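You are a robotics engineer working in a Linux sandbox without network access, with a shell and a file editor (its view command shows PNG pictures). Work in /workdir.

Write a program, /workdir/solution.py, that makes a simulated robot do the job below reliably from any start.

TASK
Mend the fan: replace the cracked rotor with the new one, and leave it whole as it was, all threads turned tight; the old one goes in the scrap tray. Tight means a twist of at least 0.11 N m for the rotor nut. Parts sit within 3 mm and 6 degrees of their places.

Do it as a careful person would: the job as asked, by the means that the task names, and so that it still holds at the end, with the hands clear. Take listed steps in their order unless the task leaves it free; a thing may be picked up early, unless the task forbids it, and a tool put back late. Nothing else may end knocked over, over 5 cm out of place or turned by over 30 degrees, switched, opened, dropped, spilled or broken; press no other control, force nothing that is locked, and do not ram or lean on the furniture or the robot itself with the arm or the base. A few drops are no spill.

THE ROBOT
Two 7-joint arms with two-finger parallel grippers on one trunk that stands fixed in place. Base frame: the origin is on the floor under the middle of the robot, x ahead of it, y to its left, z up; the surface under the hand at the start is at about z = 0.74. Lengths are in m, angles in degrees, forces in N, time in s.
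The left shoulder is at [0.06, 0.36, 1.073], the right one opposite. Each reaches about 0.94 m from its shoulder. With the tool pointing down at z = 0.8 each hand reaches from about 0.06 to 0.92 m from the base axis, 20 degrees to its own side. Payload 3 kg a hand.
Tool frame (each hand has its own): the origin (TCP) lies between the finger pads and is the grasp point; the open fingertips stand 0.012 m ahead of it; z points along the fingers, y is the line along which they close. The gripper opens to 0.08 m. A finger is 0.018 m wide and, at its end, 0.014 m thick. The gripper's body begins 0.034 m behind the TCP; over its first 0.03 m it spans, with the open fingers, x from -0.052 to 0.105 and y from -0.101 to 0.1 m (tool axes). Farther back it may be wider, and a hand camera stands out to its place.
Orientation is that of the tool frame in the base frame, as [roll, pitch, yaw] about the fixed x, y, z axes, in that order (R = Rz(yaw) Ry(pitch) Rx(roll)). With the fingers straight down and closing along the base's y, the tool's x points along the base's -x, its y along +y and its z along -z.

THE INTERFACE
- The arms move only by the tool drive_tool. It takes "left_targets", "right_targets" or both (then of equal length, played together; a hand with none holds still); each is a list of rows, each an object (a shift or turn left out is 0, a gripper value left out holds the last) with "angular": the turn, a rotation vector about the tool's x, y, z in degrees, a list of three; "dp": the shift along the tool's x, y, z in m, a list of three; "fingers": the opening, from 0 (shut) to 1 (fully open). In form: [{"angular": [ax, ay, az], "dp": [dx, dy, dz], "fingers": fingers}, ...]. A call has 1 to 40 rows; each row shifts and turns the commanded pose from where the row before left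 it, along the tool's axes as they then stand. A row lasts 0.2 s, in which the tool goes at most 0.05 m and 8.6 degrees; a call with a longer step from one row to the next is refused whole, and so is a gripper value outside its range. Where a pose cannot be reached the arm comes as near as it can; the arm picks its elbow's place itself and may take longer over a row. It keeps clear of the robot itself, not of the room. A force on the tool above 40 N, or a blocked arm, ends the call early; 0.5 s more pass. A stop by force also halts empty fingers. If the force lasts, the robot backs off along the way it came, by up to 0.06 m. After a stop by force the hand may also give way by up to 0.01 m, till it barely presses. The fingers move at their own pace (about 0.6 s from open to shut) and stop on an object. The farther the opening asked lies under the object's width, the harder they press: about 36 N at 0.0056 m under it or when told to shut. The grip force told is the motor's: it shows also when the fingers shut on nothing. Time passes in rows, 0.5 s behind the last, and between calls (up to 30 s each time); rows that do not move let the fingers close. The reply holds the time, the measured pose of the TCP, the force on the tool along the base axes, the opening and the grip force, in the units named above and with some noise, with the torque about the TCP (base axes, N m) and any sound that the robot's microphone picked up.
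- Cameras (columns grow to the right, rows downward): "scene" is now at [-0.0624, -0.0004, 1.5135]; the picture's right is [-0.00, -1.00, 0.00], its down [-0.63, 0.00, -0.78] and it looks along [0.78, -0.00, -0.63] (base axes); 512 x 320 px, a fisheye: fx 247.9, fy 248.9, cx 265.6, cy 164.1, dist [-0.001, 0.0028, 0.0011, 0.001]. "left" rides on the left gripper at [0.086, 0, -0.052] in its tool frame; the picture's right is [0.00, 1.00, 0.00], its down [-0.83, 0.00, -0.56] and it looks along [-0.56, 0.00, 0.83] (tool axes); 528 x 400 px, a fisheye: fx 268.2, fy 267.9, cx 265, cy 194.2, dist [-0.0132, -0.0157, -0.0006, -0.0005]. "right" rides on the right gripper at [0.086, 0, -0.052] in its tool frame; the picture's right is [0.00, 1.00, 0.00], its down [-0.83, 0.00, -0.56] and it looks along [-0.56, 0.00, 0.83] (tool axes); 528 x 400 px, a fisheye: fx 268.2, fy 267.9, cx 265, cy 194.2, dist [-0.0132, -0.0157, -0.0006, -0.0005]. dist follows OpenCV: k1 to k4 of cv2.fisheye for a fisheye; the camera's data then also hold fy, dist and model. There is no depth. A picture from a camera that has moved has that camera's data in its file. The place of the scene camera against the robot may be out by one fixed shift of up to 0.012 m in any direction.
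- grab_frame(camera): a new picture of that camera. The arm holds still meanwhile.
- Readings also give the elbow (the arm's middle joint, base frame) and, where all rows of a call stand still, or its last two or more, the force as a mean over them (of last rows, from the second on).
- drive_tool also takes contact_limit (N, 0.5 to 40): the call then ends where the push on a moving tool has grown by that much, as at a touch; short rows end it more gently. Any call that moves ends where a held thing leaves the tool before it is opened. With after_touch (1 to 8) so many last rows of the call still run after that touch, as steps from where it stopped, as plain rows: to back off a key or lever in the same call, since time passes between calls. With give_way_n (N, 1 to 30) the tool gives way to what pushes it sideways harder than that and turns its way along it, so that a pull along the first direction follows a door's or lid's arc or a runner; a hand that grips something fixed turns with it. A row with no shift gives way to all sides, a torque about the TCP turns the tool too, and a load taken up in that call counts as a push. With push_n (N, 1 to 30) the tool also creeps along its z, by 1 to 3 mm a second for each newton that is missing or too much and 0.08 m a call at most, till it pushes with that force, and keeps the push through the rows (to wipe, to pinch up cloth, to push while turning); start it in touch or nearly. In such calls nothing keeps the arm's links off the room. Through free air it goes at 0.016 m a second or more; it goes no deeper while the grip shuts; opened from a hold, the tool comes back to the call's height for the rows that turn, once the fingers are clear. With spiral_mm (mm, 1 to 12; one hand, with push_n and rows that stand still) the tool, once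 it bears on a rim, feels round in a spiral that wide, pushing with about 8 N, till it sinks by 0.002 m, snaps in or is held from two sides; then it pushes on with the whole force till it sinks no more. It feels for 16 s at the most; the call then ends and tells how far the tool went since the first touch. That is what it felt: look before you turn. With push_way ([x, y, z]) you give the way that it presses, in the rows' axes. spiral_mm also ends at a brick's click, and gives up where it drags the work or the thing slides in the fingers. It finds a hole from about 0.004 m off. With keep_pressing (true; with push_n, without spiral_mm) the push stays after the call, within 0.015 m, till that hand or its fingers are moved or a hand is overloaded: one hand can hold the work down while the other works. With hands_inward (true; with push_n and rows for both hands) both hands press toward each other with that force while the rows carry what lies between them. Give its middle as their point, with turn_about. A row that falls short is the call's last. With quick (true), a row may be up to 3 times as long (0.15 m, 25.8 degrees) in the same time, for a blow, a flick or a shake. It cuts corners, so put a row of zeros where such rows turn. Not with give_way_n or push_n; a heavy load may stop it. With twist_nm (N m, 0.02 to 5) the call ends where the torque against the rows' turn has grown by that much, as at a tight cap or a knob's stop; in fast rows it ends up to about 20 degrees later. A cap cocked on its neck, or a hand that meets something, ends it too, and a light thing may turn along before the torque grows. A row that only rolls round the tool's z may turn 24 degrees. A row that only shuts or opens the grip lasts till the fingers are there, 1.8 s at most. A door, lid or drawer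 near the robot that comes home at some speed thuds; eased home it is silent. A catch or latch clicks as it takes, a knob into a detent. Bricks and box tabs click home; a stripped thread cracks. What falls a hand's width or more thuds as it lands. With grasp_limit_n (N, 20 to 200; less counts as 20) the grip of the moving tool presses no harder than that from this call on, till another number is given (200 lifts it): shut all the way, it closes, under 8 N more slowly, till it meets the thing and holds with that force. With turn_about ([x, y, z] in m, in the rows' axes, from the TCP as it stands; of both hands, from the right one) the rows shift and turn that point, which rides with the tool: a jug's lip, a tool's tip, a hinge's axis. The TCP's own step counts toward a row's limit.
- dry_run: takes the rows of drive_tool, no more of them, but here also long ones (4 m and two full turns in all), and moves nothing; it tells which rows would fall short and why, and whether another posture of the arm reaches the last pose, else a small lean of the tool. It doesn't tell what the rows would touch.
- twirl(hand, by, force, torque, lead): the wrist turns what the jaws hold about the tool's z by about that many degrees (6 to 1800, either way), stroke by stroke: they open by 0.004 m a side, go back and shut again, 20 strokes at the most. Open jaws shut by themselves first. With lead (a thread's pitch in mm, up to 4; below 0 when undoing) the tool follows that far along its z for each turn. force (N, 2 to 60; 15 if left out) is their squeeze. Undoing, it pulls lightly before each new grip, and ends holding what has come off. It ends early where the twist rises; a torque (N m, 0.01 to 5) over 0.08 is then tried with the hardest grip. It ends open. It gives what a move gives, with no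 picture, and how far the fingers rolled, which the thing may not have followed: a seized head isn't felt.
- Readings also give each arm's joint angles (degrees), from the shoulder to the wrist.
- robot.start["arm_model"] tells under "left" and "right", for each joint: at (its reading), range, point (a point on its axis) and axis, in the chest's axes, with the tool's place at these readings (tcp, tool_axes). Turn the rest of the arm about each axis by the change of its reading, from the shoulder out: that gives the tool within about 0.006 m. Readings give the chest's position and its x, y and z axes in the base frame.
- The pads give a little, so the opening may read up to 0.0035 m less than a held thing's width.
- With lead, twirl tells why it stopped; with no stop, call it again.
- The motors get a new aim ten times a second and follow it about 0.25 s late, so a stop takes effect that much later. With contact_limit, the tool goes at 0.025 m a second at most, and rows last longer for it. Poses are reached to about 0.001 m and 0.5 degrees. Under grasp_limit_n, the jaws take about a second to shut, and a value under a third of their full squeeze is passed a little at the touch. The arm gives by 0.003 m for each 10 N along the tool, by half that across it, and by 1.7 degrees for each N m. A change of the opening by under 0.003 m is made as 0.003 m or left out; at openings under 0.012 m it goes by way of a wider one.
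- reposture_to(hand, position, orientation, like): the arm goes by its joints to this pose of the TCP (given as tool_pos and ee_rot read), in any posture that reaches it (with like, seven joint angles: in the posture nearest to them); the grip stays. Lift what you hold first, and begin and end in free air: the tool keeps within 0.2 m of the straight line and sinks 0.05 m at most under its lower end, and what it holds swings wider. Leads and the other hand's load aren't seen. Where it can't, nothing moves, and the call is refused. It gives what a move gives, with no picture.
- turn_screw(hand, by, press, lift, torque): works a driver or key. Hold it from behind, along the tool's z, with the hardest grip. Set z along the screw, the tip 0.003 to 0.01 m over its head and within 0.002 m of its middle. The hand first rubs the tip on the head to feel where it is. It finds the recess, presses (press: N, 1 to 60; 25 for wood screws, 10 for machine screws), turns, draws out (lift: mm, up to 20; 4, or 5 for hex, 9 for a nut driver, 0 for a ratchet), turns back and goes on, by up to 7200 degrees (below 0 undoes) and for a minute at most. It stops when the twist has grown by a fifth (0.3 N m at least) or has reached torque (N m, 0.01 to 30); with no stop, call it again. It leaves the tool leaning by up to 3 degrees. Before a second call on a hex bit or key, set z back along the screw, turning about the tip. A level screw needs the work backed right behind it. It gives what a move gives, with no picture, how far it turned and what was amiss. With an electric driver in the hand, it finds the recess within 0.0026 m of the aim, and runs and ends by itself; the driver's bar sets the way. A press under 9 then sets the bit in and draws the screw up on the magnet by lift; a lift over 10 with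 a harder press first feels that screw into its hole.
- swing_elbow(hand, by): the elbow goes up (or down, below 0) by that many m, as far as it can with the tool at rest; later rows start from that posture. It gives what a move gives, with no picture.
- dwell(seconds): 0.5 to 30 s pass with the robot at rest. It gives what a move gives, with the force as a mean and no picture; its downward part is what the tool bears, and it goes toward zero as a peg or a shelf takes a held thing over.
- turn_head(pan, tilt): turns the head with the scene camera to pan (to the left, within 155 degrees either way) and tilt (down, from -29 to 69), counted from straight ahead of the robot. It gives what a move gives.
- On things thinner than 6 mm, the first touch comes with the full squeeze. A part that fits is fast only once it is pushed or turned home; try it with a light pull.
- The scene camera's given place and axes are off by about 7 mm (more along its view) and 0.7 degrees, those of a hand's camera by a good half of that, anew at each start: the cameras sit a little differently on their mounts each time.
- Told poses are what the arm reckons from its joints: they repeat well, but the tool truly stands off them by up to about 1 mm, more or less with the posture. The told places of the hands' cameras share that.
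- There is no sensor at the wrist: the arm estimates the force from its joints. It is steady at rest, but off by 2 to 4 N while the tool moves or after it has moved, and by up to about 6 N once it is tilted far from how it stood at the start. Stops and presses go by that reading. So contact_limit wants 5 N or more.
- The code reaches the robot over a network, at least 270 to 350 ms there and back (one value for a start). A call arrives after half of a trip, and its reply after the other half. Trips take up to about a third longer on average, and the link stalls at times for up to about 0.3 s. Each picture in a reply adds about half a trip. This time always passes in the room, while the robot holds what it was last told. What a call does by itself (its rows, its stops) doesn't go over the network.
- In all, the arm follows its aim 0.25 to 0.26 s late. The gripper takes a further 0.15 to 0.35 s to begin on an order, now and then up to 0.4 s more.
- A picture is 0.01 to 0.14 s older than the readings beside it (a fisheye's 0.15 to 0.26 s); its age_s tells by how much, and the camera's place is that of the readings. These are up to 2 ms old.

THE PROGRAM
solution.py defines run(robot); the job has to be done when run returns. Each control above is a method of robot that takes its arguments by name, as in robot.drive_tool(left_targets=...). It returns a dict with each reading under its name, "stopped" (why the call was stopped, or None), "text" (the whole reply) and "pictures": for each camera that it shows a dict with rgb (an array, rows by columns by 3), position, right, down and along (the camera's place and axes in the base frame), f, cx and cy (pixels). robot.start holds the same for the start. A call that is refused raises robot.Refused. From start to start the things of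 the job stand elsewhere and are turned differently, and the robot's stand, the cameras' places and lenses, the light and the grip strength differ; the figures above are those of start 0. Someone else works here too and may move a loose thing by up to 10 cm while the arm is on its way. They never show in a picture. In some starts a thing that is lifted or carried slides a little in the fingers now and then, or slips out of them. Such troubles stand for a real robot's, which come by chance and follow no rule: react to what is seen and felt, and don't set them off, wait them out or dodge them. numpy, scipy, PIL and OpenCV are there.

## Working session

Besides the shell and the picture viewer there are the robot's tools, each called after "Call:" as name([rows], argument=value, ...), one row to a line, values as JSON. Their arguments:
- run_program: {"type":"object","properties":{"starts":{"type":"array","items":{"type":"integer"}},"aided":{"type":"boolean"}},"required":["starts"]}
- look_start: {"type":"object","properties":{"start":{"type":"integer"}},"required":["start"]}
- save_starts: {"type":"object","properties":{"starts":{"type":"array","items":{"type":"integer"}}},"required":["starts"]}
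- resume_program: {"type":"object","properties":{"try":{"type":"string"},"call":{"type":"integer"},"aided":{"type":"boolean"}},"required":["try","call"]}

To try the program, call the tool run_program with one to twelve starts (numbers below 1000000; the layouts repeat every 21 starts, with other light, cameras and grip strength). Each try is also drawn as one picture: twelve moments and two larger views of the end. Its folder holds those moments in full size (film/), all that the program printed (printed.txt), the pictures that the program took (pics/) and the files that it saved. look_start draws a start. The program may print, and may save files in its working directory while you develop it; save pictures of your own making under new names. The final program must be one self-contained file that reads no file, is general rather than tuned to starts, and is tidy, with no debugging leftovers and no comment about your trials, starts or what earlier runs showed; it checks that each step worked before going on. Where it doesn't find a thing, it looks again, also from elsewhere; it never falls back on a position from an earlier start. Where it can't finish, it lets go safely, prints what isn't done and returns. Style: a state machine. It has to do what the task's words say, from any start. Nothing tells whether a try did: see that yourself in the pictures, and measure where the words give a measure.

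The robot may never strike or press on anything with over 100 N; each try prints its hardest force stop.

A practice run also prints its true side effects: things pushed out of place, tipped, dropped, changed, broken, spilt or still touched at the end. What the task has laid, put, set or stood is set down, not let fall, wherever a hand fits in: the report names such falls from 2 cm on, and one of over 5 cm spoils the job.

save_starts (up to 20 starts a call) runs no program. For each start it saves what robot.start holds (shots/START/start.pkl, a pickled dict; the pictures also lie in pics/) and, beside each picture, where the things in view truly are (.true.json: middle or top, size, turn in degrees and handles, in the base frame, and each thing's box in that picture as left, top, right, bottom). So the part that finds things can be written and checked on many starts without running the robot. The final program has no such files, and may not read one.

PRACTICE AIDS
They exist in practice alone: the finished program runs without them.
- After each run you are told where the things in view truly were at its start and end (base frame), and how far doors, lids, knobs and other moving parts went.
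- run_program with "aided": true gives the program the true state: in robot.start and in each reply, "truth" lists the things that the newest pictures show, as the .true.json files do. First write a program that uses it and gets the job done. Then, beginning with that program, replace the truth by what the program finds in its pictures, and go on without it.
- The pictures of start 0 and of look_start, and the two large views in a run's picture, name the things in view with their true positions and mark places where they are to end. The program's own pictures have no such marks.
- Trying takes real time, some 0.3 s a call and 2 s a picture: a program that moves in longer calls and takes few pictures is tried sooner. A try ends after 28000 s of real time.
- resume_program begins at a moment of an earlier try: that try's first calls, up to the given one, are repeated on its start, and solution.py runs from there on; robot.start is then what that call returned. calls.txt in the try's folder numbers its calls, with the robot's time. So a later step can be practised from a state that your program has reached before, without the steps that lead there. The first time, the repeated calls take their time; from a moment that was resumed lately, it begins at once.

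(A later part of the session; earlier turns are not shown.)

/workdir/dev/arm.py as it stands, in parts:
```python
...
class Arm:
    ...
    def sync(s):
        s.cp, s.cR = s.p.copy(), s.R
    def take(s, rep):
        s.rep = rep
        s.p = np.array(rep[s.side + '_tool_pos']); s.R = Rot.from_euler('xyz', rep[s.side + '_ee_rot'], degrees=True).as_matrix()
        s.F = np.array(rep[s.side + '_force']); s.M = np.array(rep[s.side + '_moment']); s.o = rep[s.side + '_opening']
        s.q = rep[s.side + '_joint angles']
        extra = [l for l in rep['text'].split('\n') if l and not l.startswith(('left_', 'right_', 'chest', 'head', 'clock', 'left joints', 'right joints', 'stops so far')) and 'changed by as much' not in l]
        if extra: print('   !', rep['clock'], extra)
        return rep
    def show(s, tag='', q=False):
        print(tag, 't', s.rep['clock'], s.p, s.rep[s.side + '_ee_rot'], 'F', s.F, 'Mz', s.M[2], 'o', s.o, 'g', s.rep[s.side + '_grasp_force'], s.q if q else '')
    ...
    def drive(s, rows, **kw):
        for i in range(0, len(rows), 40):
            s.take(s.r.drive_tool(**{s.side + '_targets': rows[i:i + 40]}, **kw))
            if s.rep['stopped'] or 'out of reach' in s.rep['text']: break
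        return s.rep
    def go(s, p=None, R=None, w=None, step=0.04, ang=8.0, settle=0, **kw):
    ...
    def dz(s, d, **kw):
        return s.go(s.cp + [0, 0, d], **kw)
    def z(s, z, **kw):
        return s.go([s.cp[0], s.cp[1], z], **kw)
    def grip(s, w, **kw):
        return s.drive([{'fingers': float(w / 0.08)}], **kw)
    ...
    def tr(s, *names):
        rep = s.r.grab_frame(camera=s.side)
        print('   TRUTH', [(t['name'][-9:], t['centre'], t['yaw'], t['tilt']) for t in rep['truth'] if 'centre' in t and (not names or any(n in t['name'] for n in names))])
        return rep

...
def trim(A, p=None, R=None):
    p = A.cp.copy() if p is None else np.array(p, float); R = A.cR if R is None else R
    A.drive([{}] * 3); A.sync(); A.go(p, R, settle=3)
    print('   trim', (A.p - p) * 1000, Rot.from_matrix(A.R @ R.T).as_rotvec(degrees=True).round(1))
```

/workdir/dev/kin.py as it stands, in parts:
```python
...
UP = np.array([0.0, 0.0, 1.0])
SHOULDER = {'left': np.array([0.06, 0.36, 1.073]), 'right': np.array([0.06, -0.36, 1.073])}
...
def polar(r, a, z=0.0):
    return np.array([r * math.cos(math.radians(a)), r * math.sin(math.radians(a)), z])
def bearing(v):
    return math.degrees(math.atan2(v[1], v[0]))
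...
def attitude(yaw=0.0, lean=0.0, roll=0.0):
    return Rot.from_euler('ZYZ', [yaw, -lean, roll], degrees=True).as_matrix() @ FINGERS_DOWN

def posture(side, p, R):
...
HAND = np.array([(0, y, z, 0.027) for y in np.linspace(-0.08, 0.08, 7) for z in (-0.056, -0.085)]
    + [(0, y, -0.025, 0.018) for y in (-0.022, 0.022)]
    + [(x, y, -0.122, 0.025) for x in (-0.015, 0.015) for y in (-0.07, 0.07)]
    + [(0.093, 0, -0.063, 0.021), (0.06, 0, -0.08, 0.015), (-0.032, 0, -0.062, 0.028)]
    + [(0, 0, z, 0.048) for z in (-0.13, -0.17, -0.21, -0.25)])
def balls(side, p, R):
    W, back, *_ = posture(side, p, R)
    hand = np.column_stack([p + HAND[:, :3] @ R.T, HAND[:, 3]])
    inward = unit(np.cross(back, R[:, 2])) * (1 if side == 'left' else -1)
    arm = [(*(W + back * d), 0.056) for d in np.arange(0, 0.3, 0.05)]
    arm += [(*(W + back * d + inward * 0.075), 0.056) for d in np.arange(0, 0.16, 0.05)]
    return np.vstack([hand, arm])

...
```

View /workdir/view/a.png

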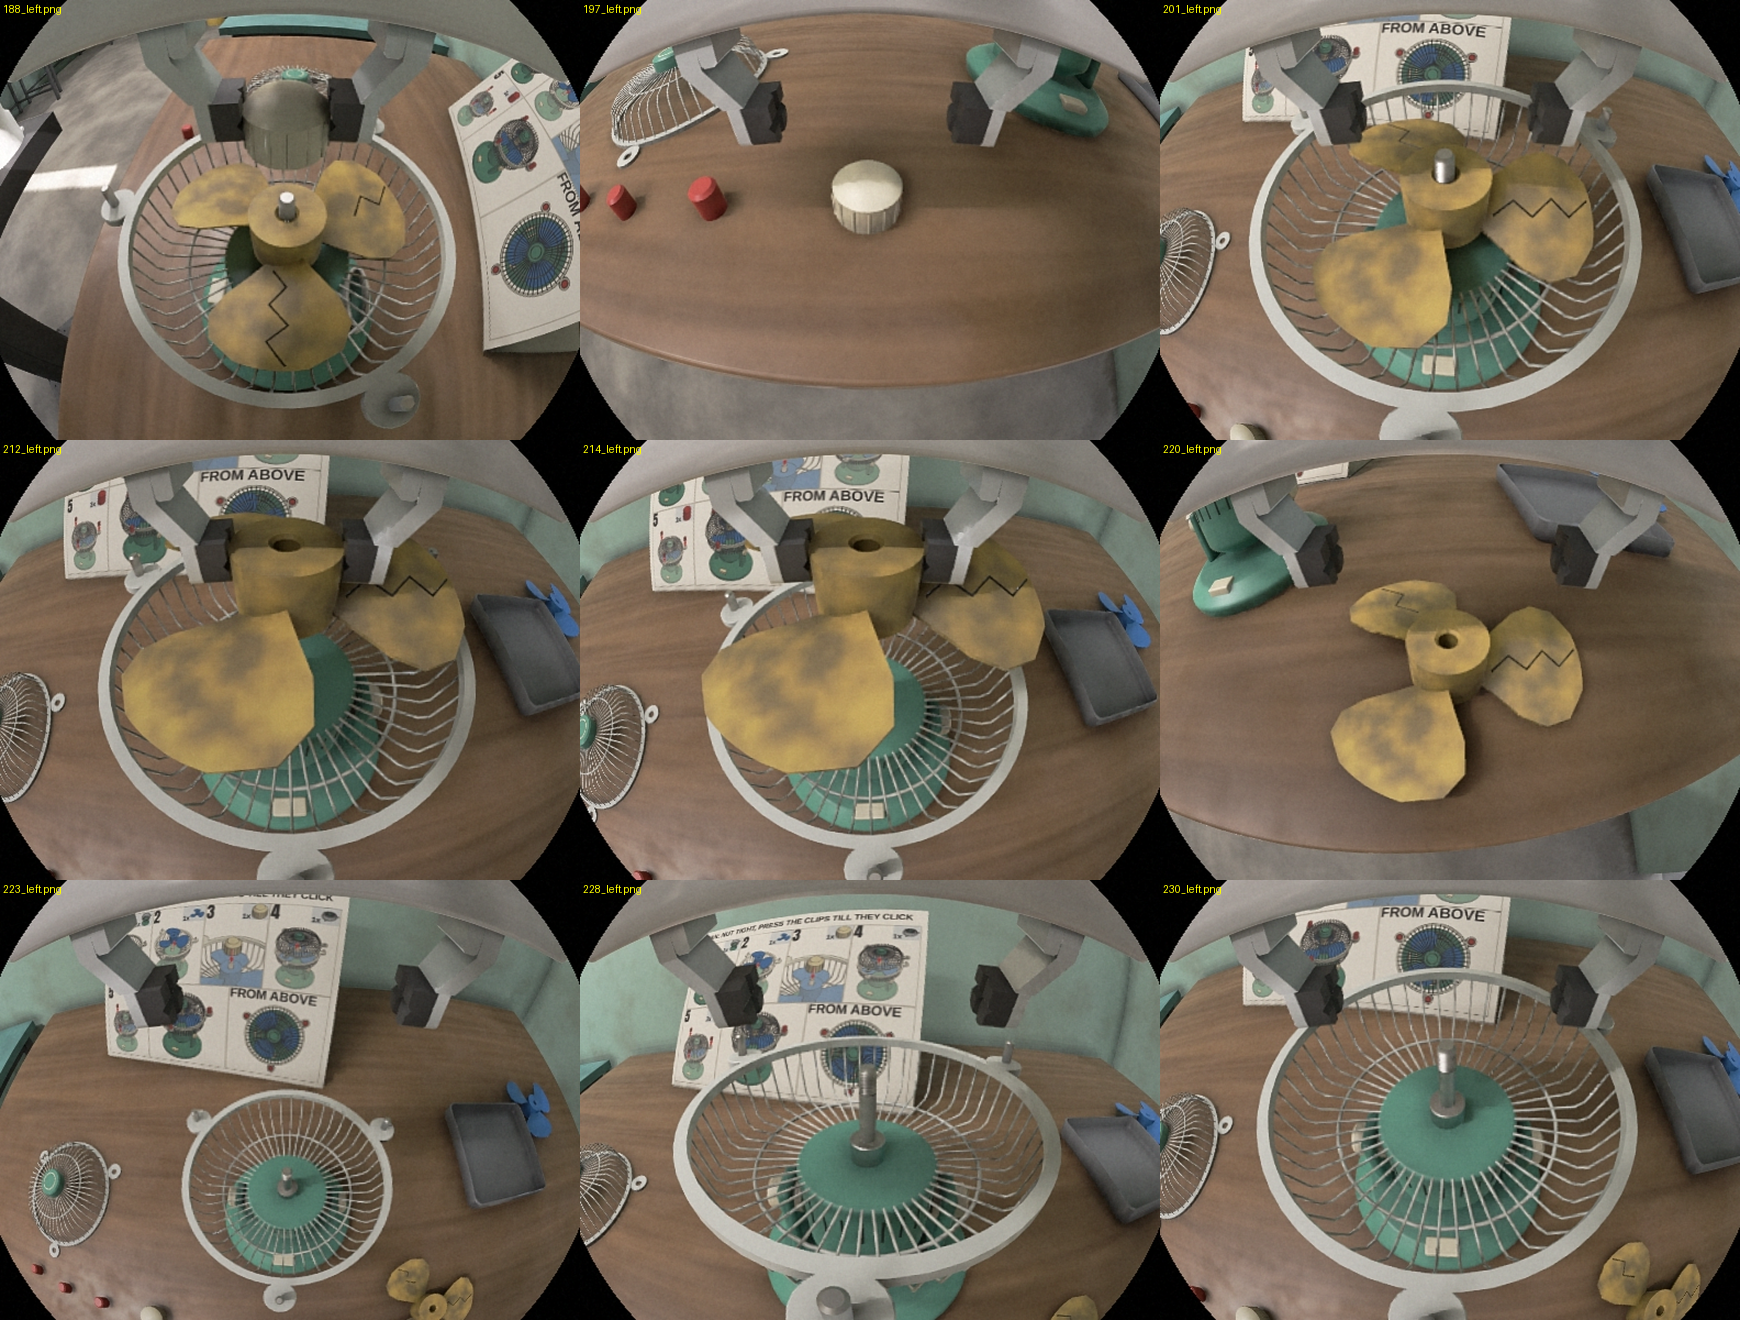

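```bash
cd /workdir; cat > dev/e10.py <<'E'
def run(robot):
    L = Arm(robot, 'left')
    C = np.array([0.7393, 0.0884, 0])
    L.z(0.97); L.go([0.5997, -0.0796, 0.97], attitude(-5), w=0.055); L.z(0.79); trim(L); L.z(0.7685, step=0.005, settle=1); L.grip(0); L.z(0.95)
    L.go(C + [0, 0, 0.95]); L.z(0.925); trim(L)
    for off in (0.003, 0.002, 0.001):
        L.go(C + [0, off, 0.925], step=0.004, settle=2); L.show('off')
        L.dz(-0.05, step=0.0015, contact_limit=6); L.show('rotor'); L.tr('cracked', 'desk')
        if L.p[2] < 0.885: break
    L.grip(0.055); L.z(0.97, step=0.02); L.tr('cracked', 'desk')
    L.go([0.5897, 0.2494, 0.97], attitude()); L.z(0.78); trim(L); L.z(0.756, step=0.005, settle=1); L.grip(0); L.z(0.95)
    L.go(C + [0, 0, 0.95], attitude(60)); L.z(0.915); trim(L)
    L.dz(-0.02, step=0.001, contact_limit=6); L.show('nut'); L.tr('nut', 'desk')
    L.take(robot.twirl(hand='left', by=360, force=15, lead=1.25)); L.show('twirl', True); L.tr('nut', 'cracked', 'desk')
    L.take(robot.twirl(hand='left', by=1800, force=15, lead=1.25)); L.show('twirl', True); L.tr('nut', 'cracked', 'desk')
    L.take(robot.twirl(hand='left', by=900, force=15, lead=1.25, torque=0.16)); L.show('twirl', True); L.tr('nut', 'cracked', 'desk')
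    print({k: v for k, v in L.rep.items() if not k.startswith(('left', 'right', 'chest', 'truth', 'text'))})
    L.sync(); L.z(0.99, step=0.02); L.go([0.7414, 0.4304, 0.99], attitude(), w=0.06); L.z(0.81); trim(L); L.z(0.7885, step=0.005, settle=1); L.grip(0); L.z(0.98)
    L.go(C + [0, 0, 0.98]); L.z(0.95); trim(L); L.tr('fan')
    L.dz(-0.03, step=0.0015, contact_limit=6); L.show('guard'); L.tr('fan'); L.grip(0.06); L.z(0.98); L.tr('fan', 'nut')
    L.go([0.5896, 0.3292, 0.98], w=0.03); L.z(0.78); trim(L); L.z(0.7545, step=0.005, settle=1); L.grip(0); L.z(0.95)
    S = C + polar(0.099, 177)
    L.go(S + [0, 0, 0.95]); L.z(0.915); trim(L)
    for off in (0.003, 0.002, 0.001, 0):
        L.go(S + [0, off, 0.915], step=0.004, settle=2); L.show('off')
        L.dz(-0.03, step=0.001, contact_limit=6); L.show('clip'); L.tr('clip', 'desk')
        if L.p[2] < 0.901: break
    for i in range(8):
        L.dz(-0.001, settle=1); L.show('press')
    L.dz(0.006); L.tr('clip', 'desk'); L.grip(0.03); L.dz(0.03); L.tr('clip', 'desk')
E
cat dev/kin.py dev/arm.py dev/e10.py > solution.py
```

```text
(no output)
```

Call:
resume_program(try="011_start0", call=187, aided=true)

```text
start 0: the program ran to its end; ended at 879 s after 97 calls; force stops 0; side effects: fn body was pushed out of place; picture: runs/012_start0/film.png
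truly, at the start (base frame, m): new rotor middle [0.751, -0.03, 0.754], turned 89.0 degrees; front fan guard middle [0.699, 0.15, 0.901], turned -90.0 degrees; rotor nut middle [0.71, 0.15, 0.891], turned -90.0 degrees; guard clip middle [0.611, 0.15, 0.89], turned -90.0 degrees; guard clip middle [0.76, 0.064, 0.89], turned -90.0 degrees; guard clip middle [0.76, 0.236, 0.89], turned -90.0 degrees; cracked rotor middle [0.71, 0.143, 0.866], turned -90.0 degrees; scrap tray top [0.805, -0.25, 0.744], turned -90.0 degrees; scrap tray middle [0.805, -0.25, 0.752], turned -90.0 degrees; little desk fan middle [0.699, 0.15, 0.816], turned -90.0 degrees
truly, at the end (base frame, m): new rotor middle [0.88, -0.384, 0.754], turned 173.0 degrees; front fan guard middle [0.727, 0.087, 0.911], turned -94.0 degrees; rotor nut middle [0.739, 0.089, 0.891], turned -91.0 degrees; guard clip middle [0.64, 0.092, 0.903], turned -66.0 degrees; guard clip middle [0.598, 0.468, 0.749], turned -30.0 degrees; guard clip middle [0.59, 0.4, 0.749], turned 28.0 degrees; cracked rotor middle [0.738, 0.083, 0.866], turned -96.0 degrees; scrap tray top [0.805, -0.25, 0.744], turned -90.0 degrees; little desk fan middle [0.729, 0.09, 0.816], turned -95.0 degrees; scrap tray middle [0.805, -0.25, 0.752], turned -90.0 degrees
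('uard clip', [0.59, 0.4, 0.749], 28.0, 0), (' desk fan', [0.729, 0.09, 0.816], -95.0, 0)]
off t 849.7 [0.641  0.0953 0.9148] [-179.9, 0.0, 179.8] F [ 0.7  0.5 -3.7] Mz 0.07 o 0.0148 g 36.1 
clip t 851.9 [0.6406 0.0951 0.9101] [-179.9, 0.0, 179.8] F [ 1.2 -0.5 -0.2] Mz -0.11 o 0.0148 g 35.4 
   TRUTH [('uard clip', [0.64, 0.095, 0.904], -65.0, 0), ('uard clip', [0.598, 0.468, 0.749], -30.0, 0), ('uard clip', [0.59, 0.4, 0.749], 28.0, 0), (' desk fan', [0.729, 0.09, 0.816], -95.0, 0)]
off t 854.3 [0.6407 0.0941 0.9147] [-179.9, 0.0, 179.8] F [ 0.4 -1.2 -0.6] Mz -0.16 o 0.0148 g 35.5 
clip t 857.0 [0.641 0.094 0.91 ] [-179.9, 0.0, 179.8] F [ 0.   0.8 -1. ] Mz -0.08 o 0.0148 g 35.9 
   TRUTH [('uard clip', [0.64, 0.094, 0.904], -65.0, 0), ('uard clip', [0.598, 0.468, 0.749], -30.0, 0), ('uard clip', [0.59, 0.4, 0.749], 28.0, 0), (' desk fan', [0.729, 0.09, 0.816], -95.0, 0)]
off t 859.2 [0.6409 0.0941 0.9147] [-179.9, 0.0, 179.8] F [ 0.7 -0.3 -1. ] Mz -0.21 o 0.0148 g 36.1 
clip t 862.0 [0.6409 0.0937 0.9099] [-179.9, 0.0, 179.8] F [-0.7 -0.5 -0.7] Mz -0.06 o 0.0148 g 36.2 
   TRUTH [('uard clip', [0.64, 0.093, 0.904], -65.0, 0), ('uard clip', [0.598, 0.468, 0.749], -30.0, 0), ('uard clip', [0.59, 0.4, 0.749], 28.0, 0), (' desk fan', [0.729, 0.09, 0.816], -95.0, 0)]
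press t 863.9 [0.6405 0.0937 0.91  ] [-179.9, 0.0, 179.8] F [-0.3 -0.1  1.7] Mz -0.04 o 0.0148 g 36.4 
press t 865.3 [0.6405 0.0936 0.91  ] [-179.9, 0.0, 179.8] F [-0.6  0.1  3.4] Mz -0.04 o 0.0148 g 36.0 
press t 866.6 [0.6406 0.0935 0.91  ] [-179.9, 0.0, 179.8] F [-1.   0.5  5. ] Mz -0.03 o 0.0148 g 35.4 
press t 867.9 [0.6408 0.0933 0.9099] [-179.9, 0.1, 179.8] F [-1.6  0.7  7. ] Mz -0.03 o 0.0148 g 35.9 
press t 869.2 [0.6411 0.093  0.9099] [-179.9, 0.1, 179.8] F [-1.9  1.1  8.5] Mz -0.06 o 0.0148 g 35.8 
press t 870.5 [0.6412 0.0929 0.9099] [-179.8, 0.2, 179.8] F [-0.1 -0.7 10.1] Mz -0.06 o 0.0148 g 36.3 
press t 871.8 [0.6412 0.0929 0.9098] [-179.9, 0.3, 179.8] F [-0.6 -0.4 11.7] Mz -0.06 o 0.0148 g 35.5 
press t 873.0 [0.6414 0.0929 0.9096] [-179.9, 0.3, 179.8] F [-0.9  0.  13.2] Mz -0.06 o 0.0148 g 35.8 
   TRUTH [('uard clip', [0.64, 0.093, 0.904], -65.0, 1), ('uard clip', [0.598, 0.468, 0.749], -30.0, 0), ('uard clip', [0.59, 0.4, 0.749], 28.0, 0), (' desk fan', [0.729, 0.09, 0.816], -95.0, 0)]
   TRUTH [('uard clip', [0.64, 0.092, 0.903], -66.0, 5), ('uard clip', [0.598, 0.468, 0.749], -30.0, 0), ('uard clip', [0.59, 0.4, 0.749], 28.0, 0), (' desk fan', [0.729, 0.09, 0.816], -95.0, 0)]
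```

```bash
cd /workdir; d=$(ls -d runs/* | tail -1); head -c -1900 $d/printed.txt | cut -c1-500; tail -2 $d/calls.txt; grep twirl $d/calls.txt | tail -3
```

```text
   trim [-0.1 -1.   0. ] [-0.1 -0.1 -0.1]
   trim [-0.4  0.1  0. ] [-0.1  0.1 -0.1]
off t 582.3 [0.7399 0.0918 0.9249] [-179.9, -0.1, 174.9] F [-0.5  1.7 -0.6] Mz -0.01 o 0.0371 g 35.9 
rotor t 584.8 [0.7393 0.0909 0.9188] [-179.8, -0.1, 174.9] F [-0.7 -4.1 -1.9] Mz -0.13 o 0.0371 g 35.7 
   TRUTH [('ked rotor', [0.738, 0.083, 0.904], -94.0, 0), (' desk fan', [0.728, 0.089, 0.816], -93.0, 0)]
off t 587.1 [0.7393 0.0906 0.9242] [-179.9, -0.1, 174.9] F [ 0.4 -0.7 -0.8] Mz -0.12 o 0.0371 g 36.0 
rotor t 591.3 [0.7391 0.0895 0.9053] [-179.7, 0.0, 174.9] F [-0.5 -3.2 -1.4] Mz 0.02 o 0.0371 g 35.8 
   TRUTH [('ked rotor', [0.738, 0.082, 0.891], -94.0, 0), (' desk fan', [0.728, 0.089, 0.816], -93.0, 0)]
off t 594.1 [0.739  0.0892 0.9242] [179.8, -0.1, 174.9] F [-0.7  0.4 -2.5] Mz -0.1 o 0.0371 g 35.6 
rotor t 601.5 [0.7393 0.0888 0.8807] [179.9, 0.0, 174.9] F [ 0.5 -0.5  1. ] Mz -0.29 o 0.0371 g 35.7 
   TRUTH [('ked rotor', [0.738, 0.082, 0.866], -94.0, 0), (' desk fan', [0.728, 0.089, 0.816], -93.0, 0)]
   TRUTH [('ked rotor', [0.738, 0.082, 0.866], -94.0, 0), (' desk fan', [0.728, 0.089, 0.816], -93.0, 0)]
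   trim [ 0.3  0.1 -0.5] [-0.3 -0.   0. ]
   trim [0.1 0.5 0.2] [ 0.2  0.3 -0.1]
nut t 631.5 [0.7389 0.0888 0.904 ] [179.9, 0.1, -120.1] F [-2.6 -0.3 -1.1] Mz 0.03 o 0.0288 g 35.9 
   TRUTH [('rotor nut', [0.738, 0.088, 0.898], -90.0, 0), (' desk fan', [0.728, 0.089, 0.816], -93.0, 0)]
   ! 651.8 ['fingers rolled: 360.0', 'strokes: 3']
twirl t 651.8 [0.7399 0.0896 0.9026] [-180.0, -0.1, 60.4] F [-1.7  0.2 -1.2] Mz -0.02 o 0.045 g 0.1 [3.4, 46.0, 24.9, 79.1, -20.8, 59.4, -87.4]
   TRUTH [('rotor nut', [0.739, 0.089, 0.897], -88.0, 0), ('ked rotor', [0.739, 0.083, 0.866], -95.0, 0), (' desk fan', [0.729, 0.09, 0.816], -94.0, 0)]
   ! 718.5 ['fingers rolled: 1010.0', 'strokes: 7']
twirl t 718.5 [0.7396 0.0897 0.8984] [-179.4, -0.5, -50.9] F [-0.4  0.9 -2.1] Mz 0.09 o 0.045 g 0.0 [-6.0, 50.4, 38.7, 79.3, -33.6, 61.2, -192.4]
   TRUTH [('rotor nut', [0.739, 0.089, 0.894], -18.0, 0), ('ked rotor', [0.739, 0.083, 0.866], -95.0, 0), (' desk fan', [0.729, 0.09, 0.816], -94.0, 0)]
   ! 790.7 ['fingers rolled: 781.0', 'strokes: 7', 'stopped: the twist at the wrist rose to the torque asked for']
twirl t 790.7 [0.7398 0.0891 0.8938] [179.0, 0.3, 113.7] F [-1.8  0.4 -2.5] Mz -0.07 o 0.0446 g 0.0 [13.6, 43.8, 10.9, 80.8, -9.8, 55.4, -39.4]
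   TRUTH [('rotor nut', [0.739, 0.089, 0.891], -91.0, 0), ('ked rotor', [0.738, 0.083, 0.866], -96.0, 0), (' desk fan', [0.729, 0.09, 0.816], -95.0, 0)]
{'stopped': 'the twist at the wrist rose to the torque asked for', 'clock': 790.7, 'head pan, tilt': [-0.2, 38.7], 'fingers rolled': 781.0, 'strokes': 7, 'pictures': {}}
   trim [0.4 0.5 0.2] [0.3 0.  0.1]
   trim [ 0.6  0.1 -0.3] [-0.  -0.   0.3]
   TRUTH [('fan guard', [0.727, 0.089, 0.924], -93.0, 0), (' desk fan', [0.729, 0.09, 0.816], -95.0, 0), ('n leaflet', [1.07, 0.217, 0.873], -103.0, 0)]
guard t 819.2 [0.7397 0.0879 0.9404] [179.6, 0.0, -179.7] F [-0.1 -0.8  0.1] Mz 0.02 o 0.041 g 36.1 
   TRUTH [('fan guard', [0.727, 0.089, 0.915], -93.0, 0), (' desk fan', [0.729, 0.09, 0.816], -95.0, 0), ('n leaflet', [1.07, 0.217, 0.873], -103.0, 0)]
   TRUTH [('fan guard', [0.726, 0.087, 0.911], -94.0, 5), ('rotor nut', [0.739, 0.089, 0.891], -91.0, 0), (' desk fan', [0.729, 0.09, 0.816], -95.0, 0), ('n leaflet', [1.07, 0.217, 0.873], -103.0, 0)]
   trim [0.7 0.2 0.6] [-0.1  0.  -0.2]
   trim [0.2643 0.6187 0.1   ] [-0.1  0.  -0.2]
off t 844.7 [0.6407 0.0964 0.9148] [-179.9, 0.0, 179.8] F [-0.7 -0.8 -0.3] Mz -0.02 o 0.0148 g 36.2 
clip t 847.5 [0.6414 0.0962 0.91  ] [-179.9, 0.0, 179.8] F [-0.8  0.6 -0.5] Mz -0.05 o 0.0148 g 35.9 
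   TRUTH [('uard clip', [0.64, 0.096, 0.904], -65.0, 0), ('uard clip', [0.598, 0.468, 0.749], -30.0, 0), ('uard clip', [0.59, 0.4, 0.749], 28.0, 0), (' desk fan', [0.729, 0.09, 0.816], -95.0, 0)]
off t 849.7 [0.641  0.0953 0.9148] [-179.9, 0.0, 179.8] F [ 0.7  0.5 -3.7] Mz 0.07 o 0.0148 g 36.1 
clip t 851.9 [0.6406 0.0951 0.9101] [-179.9, 0.0, 179.8] F [ 1.2 -0.5 -0.2] Mz -0.11 o 0.0148 g 35.4 
   TRUTH [('uard clip', [0.64, 0.095, 0.904], -65.0, 0), ('uard clip', [0.598, 0.468, 0.749], -30.0, 0), ('uard clip', [0.59, 0.4, 0.749], 28.0, 0), (' desk fan', [0.729, 0.09, 0.816], -95.0, 0)]
off t 854.3 [0.6407 0.0941 0.9147] [-179.9, 0.0, 179.8] F [ 0.4 -1.2 -0.6] Mz -0.16 o 0.0148 g 35.5 
clip t 857
283 877.8 s drive_tool
284 878.2 s grab_frame
225 651.8 s twirl
227 718.5 s twirl
229 790.7 s twirl
```

```bash
cd /workdir; cat > dev/e11.py <<'E'
def run(robot):
    L = Arm(robot, 'left')
    def sweep(n, d, tag):
        out = []
        for i in range(n):
            L.drive([{'angular': [0, 0, d]}, {}, {}]); out.append((round(L.rep['left_ee_rot'][2], 1), float(L.M[2])))
        print(tag, out)
    trim(L, [0.7398, 0.0891, 0.8945], attitude(-66)); L.tr('nut', 'desk')
    sweep(6, 1.5, 'free cw'); sweep(6, -1.5, 'free ccw')
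    for tq in (0.16, 0.25, 0.35):
        L.take(robot.twirl(hand='left', by=40, force=15, lead=1.25, torque=tq)); L.show('twirl %.2f' % tq); L.tr('nut', 'desk')
    L.sync(); L.grip(0)
    sweep(10, 1.0, 'held cw'); L.grip(0.045); L.tr('nut', 'desk'); L.grip(0)
    sweep(14, -1.5, 'held ccw'); L.grip(0.045); L.tr('nut', 'desk'); L.grip(0)
    sweep(20, 1.5, 'held cw'); L.grip(0.045); L.tr('nut', 'desk')
E
cat dev/kin.py dev/arm.py dev/e11.py > solution.py
```

```text
(no output)
```

Call:
resume_program(try="012_start0", call=229, aided=true)

```text
start 0: the program ran to its end; ended at 937 s after 74 calls; force stops 0; side effects: fn body was pushed out of place; picture: runs/013_start0/film.png
truly, at the start (base frame, m): new rotor middle [0.751, -0.03, 0.754], turned 89.0 degrees; front fan guard middle [0.699, 0.15, 0.901], turned -90.0 degrees; rotor nut middle [0.71, 0.15, 0.891], turned -90.0 degrees; guard clip middle [0.611, 0.15, 0.89], turned -90.0 degrees; guard clip middle [0.76, 0.064, 0.89], turned -90.0 degrees; guard clip middle [0.76, 0.236, 0.89], turned -90.0 degrees; cracked rotor middle [0.71, 0.143, 0.866], turned -90.0 degrees; scrap tray top [0.805, -0.25, 0.744], turned -90.0 degrees; scrap tray middle [0.805, -0.25, 0.752], turned -90.0 degrees; little desk fan middle [0.699, 0.15, 0.816], turned -90.0 degrees
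truly, at the end (base frame, m): new rotor middle [0.88, -0.384, 0.754], turned 173.0 degrees; front fan guard middle [0.729, 0.431, 0.763], turned -93.0 degrees; rotor nut middle [0.74, 0.09, 0.891], turned -98.0 degrees; guard clip middle [0.589, 0.329, 0.749], turned -65.0 degrees; guard clip middle [0.598, 0.468, 0.749], turned -30.0 degrees; guard clip middle [0.59, 0.4, 0.749], turned 28.0 degrees; cracked rotor middle [0.739, 0.083, 0.866], turned -100.0 degrees; scrap tray top [0.805, -0.25, 0.744], turned -90.0 degrees; little desk fan middle [0.73, 0.092, 0.816], turned -100.0 degrees; fan leaflet middle [1.07, 0.217, 0.873], turned -103.0 degrees; scrap tray middle [0.805, -0.25, 0.752], turned -90.0 degrees
   ! 790.7 ['fingers rolled: 781.0', 'strokes: 7', 'stopped: the twist at the wrist rose to the torque asked for']
   trim [0.4 0.1 0.5] [ 0.2 -0.   0.2]
   TRUTH [('rotor nut', [0.739, 0.089, 0.891], -91.0, 0), (' desk fan', [0.729, 0.09, 0.816], -95.0, 0)]
free cw [(112.7, -0.09), (111.2, 0.01), (109.7, 0.03), (108.2, 0.01), (106.7, 0.01), (105.3, -0.03)]
free ccw [(106.3, 0.02), (107.8, -0.01), (109.7, -0.21), (110.9, -0.23), (112.2, -0.17), (114.1, -0.11)]
   ! 826.2 ['fingers rolled: 2.0', 'strokes: 2', 'stopped: the twist at the wrist rose to the torque asked for']
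twirl 0.16 t 826.2 [0.7398 0.0891 0.8952] [179.9, -0.2, 111.3] F [-1.3  0.2 -1.3] Mz 0.02 o 0.045 g 0.1 
   TRUTH [('rotor nut', [0.739, 0.089, 0.891], -90.0, 0), (' desk fan', [0.729, 0.09, 0.816], -95.0, 0)]
   ! 840.4 ['fingers rolled: 2.0', 'strokes: 2', 'stopped: the twist at the wrist rose to the torque asked for']
twirl 0.25 t 840.4 [0.7397 0.088  0.8954] [-180.0, -0.1, 98.3] F [ 1.4 -0.3 -0.4] Mz -0.04 o 0.045 g 0.1 
   TRUTH [('rotor nut', [0.739, 0.089, 0.891], -93.0, 0), (' desk fan', [0.729, 0.09, 0.816], -95.0, 0)]
   ! 857.6 ['fingers rolled: 40.0', 'strokes: 2']
twirl 0.35 t 857.6 [0.7386 0.0887 0.895 ] [180.0, -0.4, 48.7] F [-0.7 -0.1 -1.1] Mz -0.02 o 0.045 g 0.1 
   TRUTH [('rotor nut', [0.74, 0.09, 0.891], -98.0, 0), (' desk fan', [0.73, 0.092, 0.816], -99.0, 0)]
held cw [(48.5, 0.43), (47.3, 0.49), (46.5, 0.52), (45.2, 0.4), (44.4, 0.49), (43.4, 0.47), (42.4, 0.45), (41.0, 0.42), (40.2, 0.39), (39.3, 0.33)]
   TRUTH [('rotor nut', [0.74, 0.09, 0.891], -98.0, 0), (' desk fan', [0.73, 0.092, 0.816], -100.0, 0)]
held ccw [(39.5, -0.13), (41.2, -0.19), (42.6, -0.18), (44.3, -0.05), (45.5, -0.06), (47.4, -0.18), (48.7, -0.29), (50.3, -0.18), (51.6, -0.18), (53.1, -0.25), (54.6, -0.22), (56.2, -0.16), (57.8, 0.0), (59.2, 0.01)]
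   TRUTH [('rotor nut', [0.74, 0.09, 0.891], -77.0, 0), (' desk fan', [0.73, 0.092, 0.816], -100.0, 0)]
held cw [(58.3, 0.12), (56.7, 0.09), (55.1, 0.05), (53.6, 0.04), (52.0, 0.09), (50.7, 0.1), (49.2, 0.19), (47.8, 0.11), (46.3, 0.14), (44.9, 0.22), (43.5, 0.19), (41.9, 0.22), (40.3, 0.08), (39.0, 0.08), (37.7, 0.41), (36.2, 0.4), (34.6, 0.44), (33.0, 0.33), (31.5, 0.16), (30.0, 0.19)]
   TRUTH [('rotor nut', [0.74, 0.09, 0.891], -98.0, 0), (' desk fan', [0.73, 0.092, 0.816], -100.0, 0)]
```

```bash
cd /workdir; d=$(ls -d runs/* | tail -1); head -c -1900 $d/printed.txt | cut -c1-500
```

```text
   ! 790.7 ['fingers rolled: 781.0', 'strokes: 7', 'stopped: the twist at the wrist rose to the torque asked for']
   trim [0.4 0.1 0.5] [ 0.2 -0.   0.2]
   TRUTH [('rotor nut', [0.739, 0.089, 0.891], -91.0, 0), (' desk fan', [0.729, 0.09, 0.816], -95.0, 0)]
free cw [(112.7, -0.09), (111.2, 0.01), (109.7, 0.03), (108.2, 0.01), (106.7, 0.01), (105.3, -0.03)]
free ccw [(106.3, 0.02), (107.8, -0.01), (109.7, -0.21), (110.9, -0.23), (
```

```bash
cd /workdir; cat > tools/plan3.py <<'E'
import sys,time; sys.path.insert(0,'/workdir/dev')
from kin import *
from scipy.spatial.distance import cdist
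np.set_printoptions(suppress=True,precision=3,linewidth=200)
def fan_gap(B, C):
    r=np.hypot(B[:,0]-C[0],B[:,1]-C[1]); out=1
    for rad,top in ((0.021,0.924),(0.05,0.912),(0.082,0.909),(0.11,0.9)):
        out=min(out,(np.hypot(np.maximum(r-rad,0),np.maximum(B[:,2]-top,0))-B[:,3]).min())
    return out
body=[i for i in range(len(HAND)) if i not in(14,15)]
Fs=np.arange(10,40,0.25)
def fmax(spots,th):
    m=np.linalg.norm(28*spots[:,None,:2]-Fs[None,:,None]*polar(0.099,th)[:2],axis=2)
    return 10+0.25*(m<=0.134*(42-Fs)).sum(1)
G=float(sys.argv[1])
for C in [(0.71,0.1),(0.76,0.1),(0.71,0.15),(0.76,0.15),(0.71,0.25),(0.76,0.25)]:
    C=np.array([*C,0]); t0=time.time()
    nat=bearing(C-SHOULDER['right']); H=[]
    for spot in [polar(0,0,0.924)]+[polar(r,a,0.911) for a in range(-180,180,30) for r in (0.042,0.065)]:
        for az in nat+np.arange(-60,61,15):
            for lean in (30,40,50,60,70,78):
                for roll in range(-180,180,30):
                    R=attitude(az,lean,roll)
                    p=C+spot-R[:,2]*0.012+UP*(abs(R[2,0])*0.009+abs(R[2,1])*0.014)
                    W,b,span,bend,j7=posture('right',p,R)
                    if span>0.71 or bend<20 or not -195<j7<105: continue
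                    B=balls('right',p,R)
                    if fan_gap(B[body],C)<0.008 or fan_gap(B,C)<-0.003: continue
                    H.append((spot,az,lean,roll,span,bend,j7,B))
    print(C,len(H))
    HB=np.array([h[-1] for h in H]); SP=np.array([h[0] for h in H])
    for th in (180,60,-60,-90,-120,-30,0):
        best=None; fm=fmax(SP,th)
        for d in (0,-18,18,162,180,198):
          for lean in (0,-8,8,-16,16):
                R=attitude(th+180+d,lean); p=C+polar(0.099,th,0.8955)
                W,b,span,bend,j7=posture('left',p,R)
                if span>0.712 or not -207<j7<115: continue
                B=balls('left',p,R)
                if fan_gap(B[body],C)<0.003: continue
                g=(cdist(HB[:,:,:3].reshape(-1,3),B[:,:3])-B[:,3]).min(1).reshape(len(H),-1)-HB[:,:,3]; g=g.min(1)
                sc=np.where(g>G,fm,0)+g*10-abs(lean)*0.01; i=sc.argmax()
                if best is None or sc[i]>best[0]: best=(sc[i],'F',fm[i],d,lean,'gap',g[i].round(3),SP[i],np.array(H[i][1:7]))
        print('  ',th,*(best[1:] if best else []))
E
python3 tools/plan3.py 0.015
```

```text
[0.71 0.1  0.  ] 3146
   180 F 25.75 -18 8 gap 0.031 [-0.021 -0.036  0.911] [  95.287   50.      60.       0.621   52.709 -169.451]
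   60 F 28.25 0 16 gap 0.021 [0.036 0.021 0.911] [  80.287   40.    -150.       0.671   41.151   70.641]
   -60 F 25.5 18 0 gap 0.021 [-0.032 -0.056  0.911] [  20.287   78.     -30.       0.541   40.812 -166.497]
   -90 F 21.25 0 -16 gap 0.031 [-0.065 -0.     0.911] [  -9.713   78.     -30.       0.576   60.684 -193.272]
   -120 F 21.25 -18 -8 gap 0.01 [-0.056  0.032  0.911] [-24.713  78.    150.      0.641  73.326 -22.83 ]
   -30 F 25.5 18 0 gap 0.036 [ 0.    -0.065  0.911] [  50.287   78.     -30.       0.563   41.248 -125.205]
   0 F 25.5 18 0 gap 0.036 [ 0.033 -0.056  0.911] [  80.287   78.     -30.       0.623   60.12  -100.394]
[0.76 0.1  0.  ] 3043
   180 F 25.75 -18 8 gap 0.03 [-0.021 -0.036  0.911] [  93.311   50.      60.       0.658   54.976 -164.085]
   60 F 29.25 0 16 gap 0.015 [0.021 0.036 0.911] [  63.311   40.    -150.       0.685   30.676   92.837]
   -60 F 17.0 18 -8 gap 0.019 [-0.056  0.032  0.911] [ -26.689   78.    -150.       0.673   72.662  -88.398]
   -90 F 21.25 0 -16 gap 0.019 [-0.065 -0.     0.911] [   3.311   78.     -30.       0.59    47.59  -189.068]
   -120 F 18.5 18 -8 gap 0.018 [-0.032  0.056  0.911] [-26.689  78.     30.      0.702  72.908  84.524]
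   -30 F 21.25 0 -16 gap 0.03 [-0.032 -0.056  0.911] [  33.311   78.     -30.       0.584   33.802 -145.795]
   0 F 25.5 18 -16 gap 0.023 [ 0.033 -0.056  0.911] [  63.311   70.       0.       0.64    38.417 -121.891]
[0.71 0.15 0.  ] 3073
   180 F 25.75 -18 8 gap 0.033 [-0.021 -0.036  0.911] [  98.118   50.      60.       0.646   53.958 -165.801]
   60 F 28.25 0 16 gap 0.02 [0.036 0.021 0.911] [  83.118   40.    -150.       0.698   45.671   75.783]
   -60 F 25.5 18 0 gap 0.024 [-0.032 -0.056  0.911] [  23.118   78.     -30.       0.569   38.111 -168.736]
   -90 F 21.25 -18 -8 gap 0.026 [-0.065 -0.     0.911] [ -21.882   70.     -60.       0.639   66.267 -177.431]
   -120 F 21.25 18 -16 gap 0.018 [-0.056  0.032  0.911] [ -21.882   70.     -60.       0.667   67.817 -181.766]
   -30 F 25.5 18 0 gap 0.033 [ 0.    -0.065  0.911] [  53.118   78.     -30.       0.589   38.57  -122.876]
   0 F 25.75 18 0 gap 0.016 [ 0.021 -0.036  0.911] [ 83.118  60.    -30.      0.647  45.376 -79.025]
[0.76 0.15 0.  ] 2572
   180 F 25.75 -18 8 gap 0.032 [-0.021 -0.036  0.911] [  96.076   50.      60.       0.683   56.969 -159.721]
   60 F 28.25 -18 16 gap 0.017 [0.    0.042 0.911] [  66.076   40.    -150.       0.699   32.981   97.104]
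   -60 F 21.25 -18 -16 gap 0.029 [-0.056 -0.032  0.911] [   6.076   78.     -30.       0.604   44.865 -189.672]
   -90 F 21.25 -18 -16 gap 0.032 [-0.065 -0.     0.911] [-23.924  70.    120.      0.671  66.263  -2.956]
   -120 F 21.25 18 -8 gap 0.022 [-0.056  0.032  0.911] [ -23.924   70.     -90.       0.698   68.38  -158.73 ]
   -30 F 25.5 18 -8 gap 0.03 [ 0.    -0.065  0.911] [  51.076   78.     -30.       0.627   34.284 -117.614]
   0 F 25.5 18 -16 gap 0.019 [ 0.033 -0.056  0.911] [  66.076   70.       0.       0.661   37.126 -116.506]
[0.71 0.25 0.  ] 2079
   180 F 25.75 -18 8 gap 0.036 [-0.021 -0.036  0.911] [ 103.182   50.      60.       0.702   59.326 -154.864]
   60 F 25.5 -18 16 gap 0.065 [-0.032  0.056  0.911] [13.182 60.     0.     0.702 32.222 84.52 ]
   -60 F 25.75 18 16 gap 0.019 [-0.021 -0.036  0.911] [13.182 60.     0.     0.649 26.337 97.326]
   -90 F 25.5 198 0 gap 0.017 [-0.056 -0.032  0.911] [  -1.818   70.     -60.       0.647   49.433 -180.682]
   -120 F 25.5 18 0 gap 0.008 [-0.065 -0.     0.911] [ -16.818   70.     -60.       0.698   67.313 -189.163]
   -30 F 25.5 18 8 gap 0.052 [ 0.    -0.065  0.911] [13.182 60.     0.     0.645 24.15  95.903]
   0 F 25.5 18 0 gap 0.043 [ 0.033 -0.056  0.911] [ 73.182  70.    -30.      0.674  36.155 -81.644]
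[0.76 0.25 0.  ] 1051
   180 F 25.75 -18 8 gap 0.025 [-0.021 -0.036  0.911] [  86.07    50.      60.       0.707   46.032 -141.85 ]
   60 F 23.0 -18 16 gap 0.075 [-0.036  0.021  0.911] [11.07  60.     0.     0.706 30.944 79.916]
   -60 F 25.5 198 0 gap 0.022 [-0.032 -0.056  0.911] [  26.07    78.     -30.       0.663   26.373 -182.918]
   -90 F 25.5 198 0 gap 0.017 [-0.056 -0.032  0.911] [  -3.93    70.     -60.       0.677   48.543 -187.406]
   -120 F 25.5 18 0 gap -0.007 [-0.065 -0.     0.911] [  -3.93    70.     -60.       0.694   50.543 -191.715]
   -30 F 25.5 18 -8 gap 0.024 [ 0.    -0.065  0.911] [  56.07    78.     -30.       0.678   27.286 -104.487]
   0 F 25.5 18 -8 gap 0.036 [ 0.033 -0.056  0.911] [ 56.07   70.      0.      0.696  21.277 -73.651]
```

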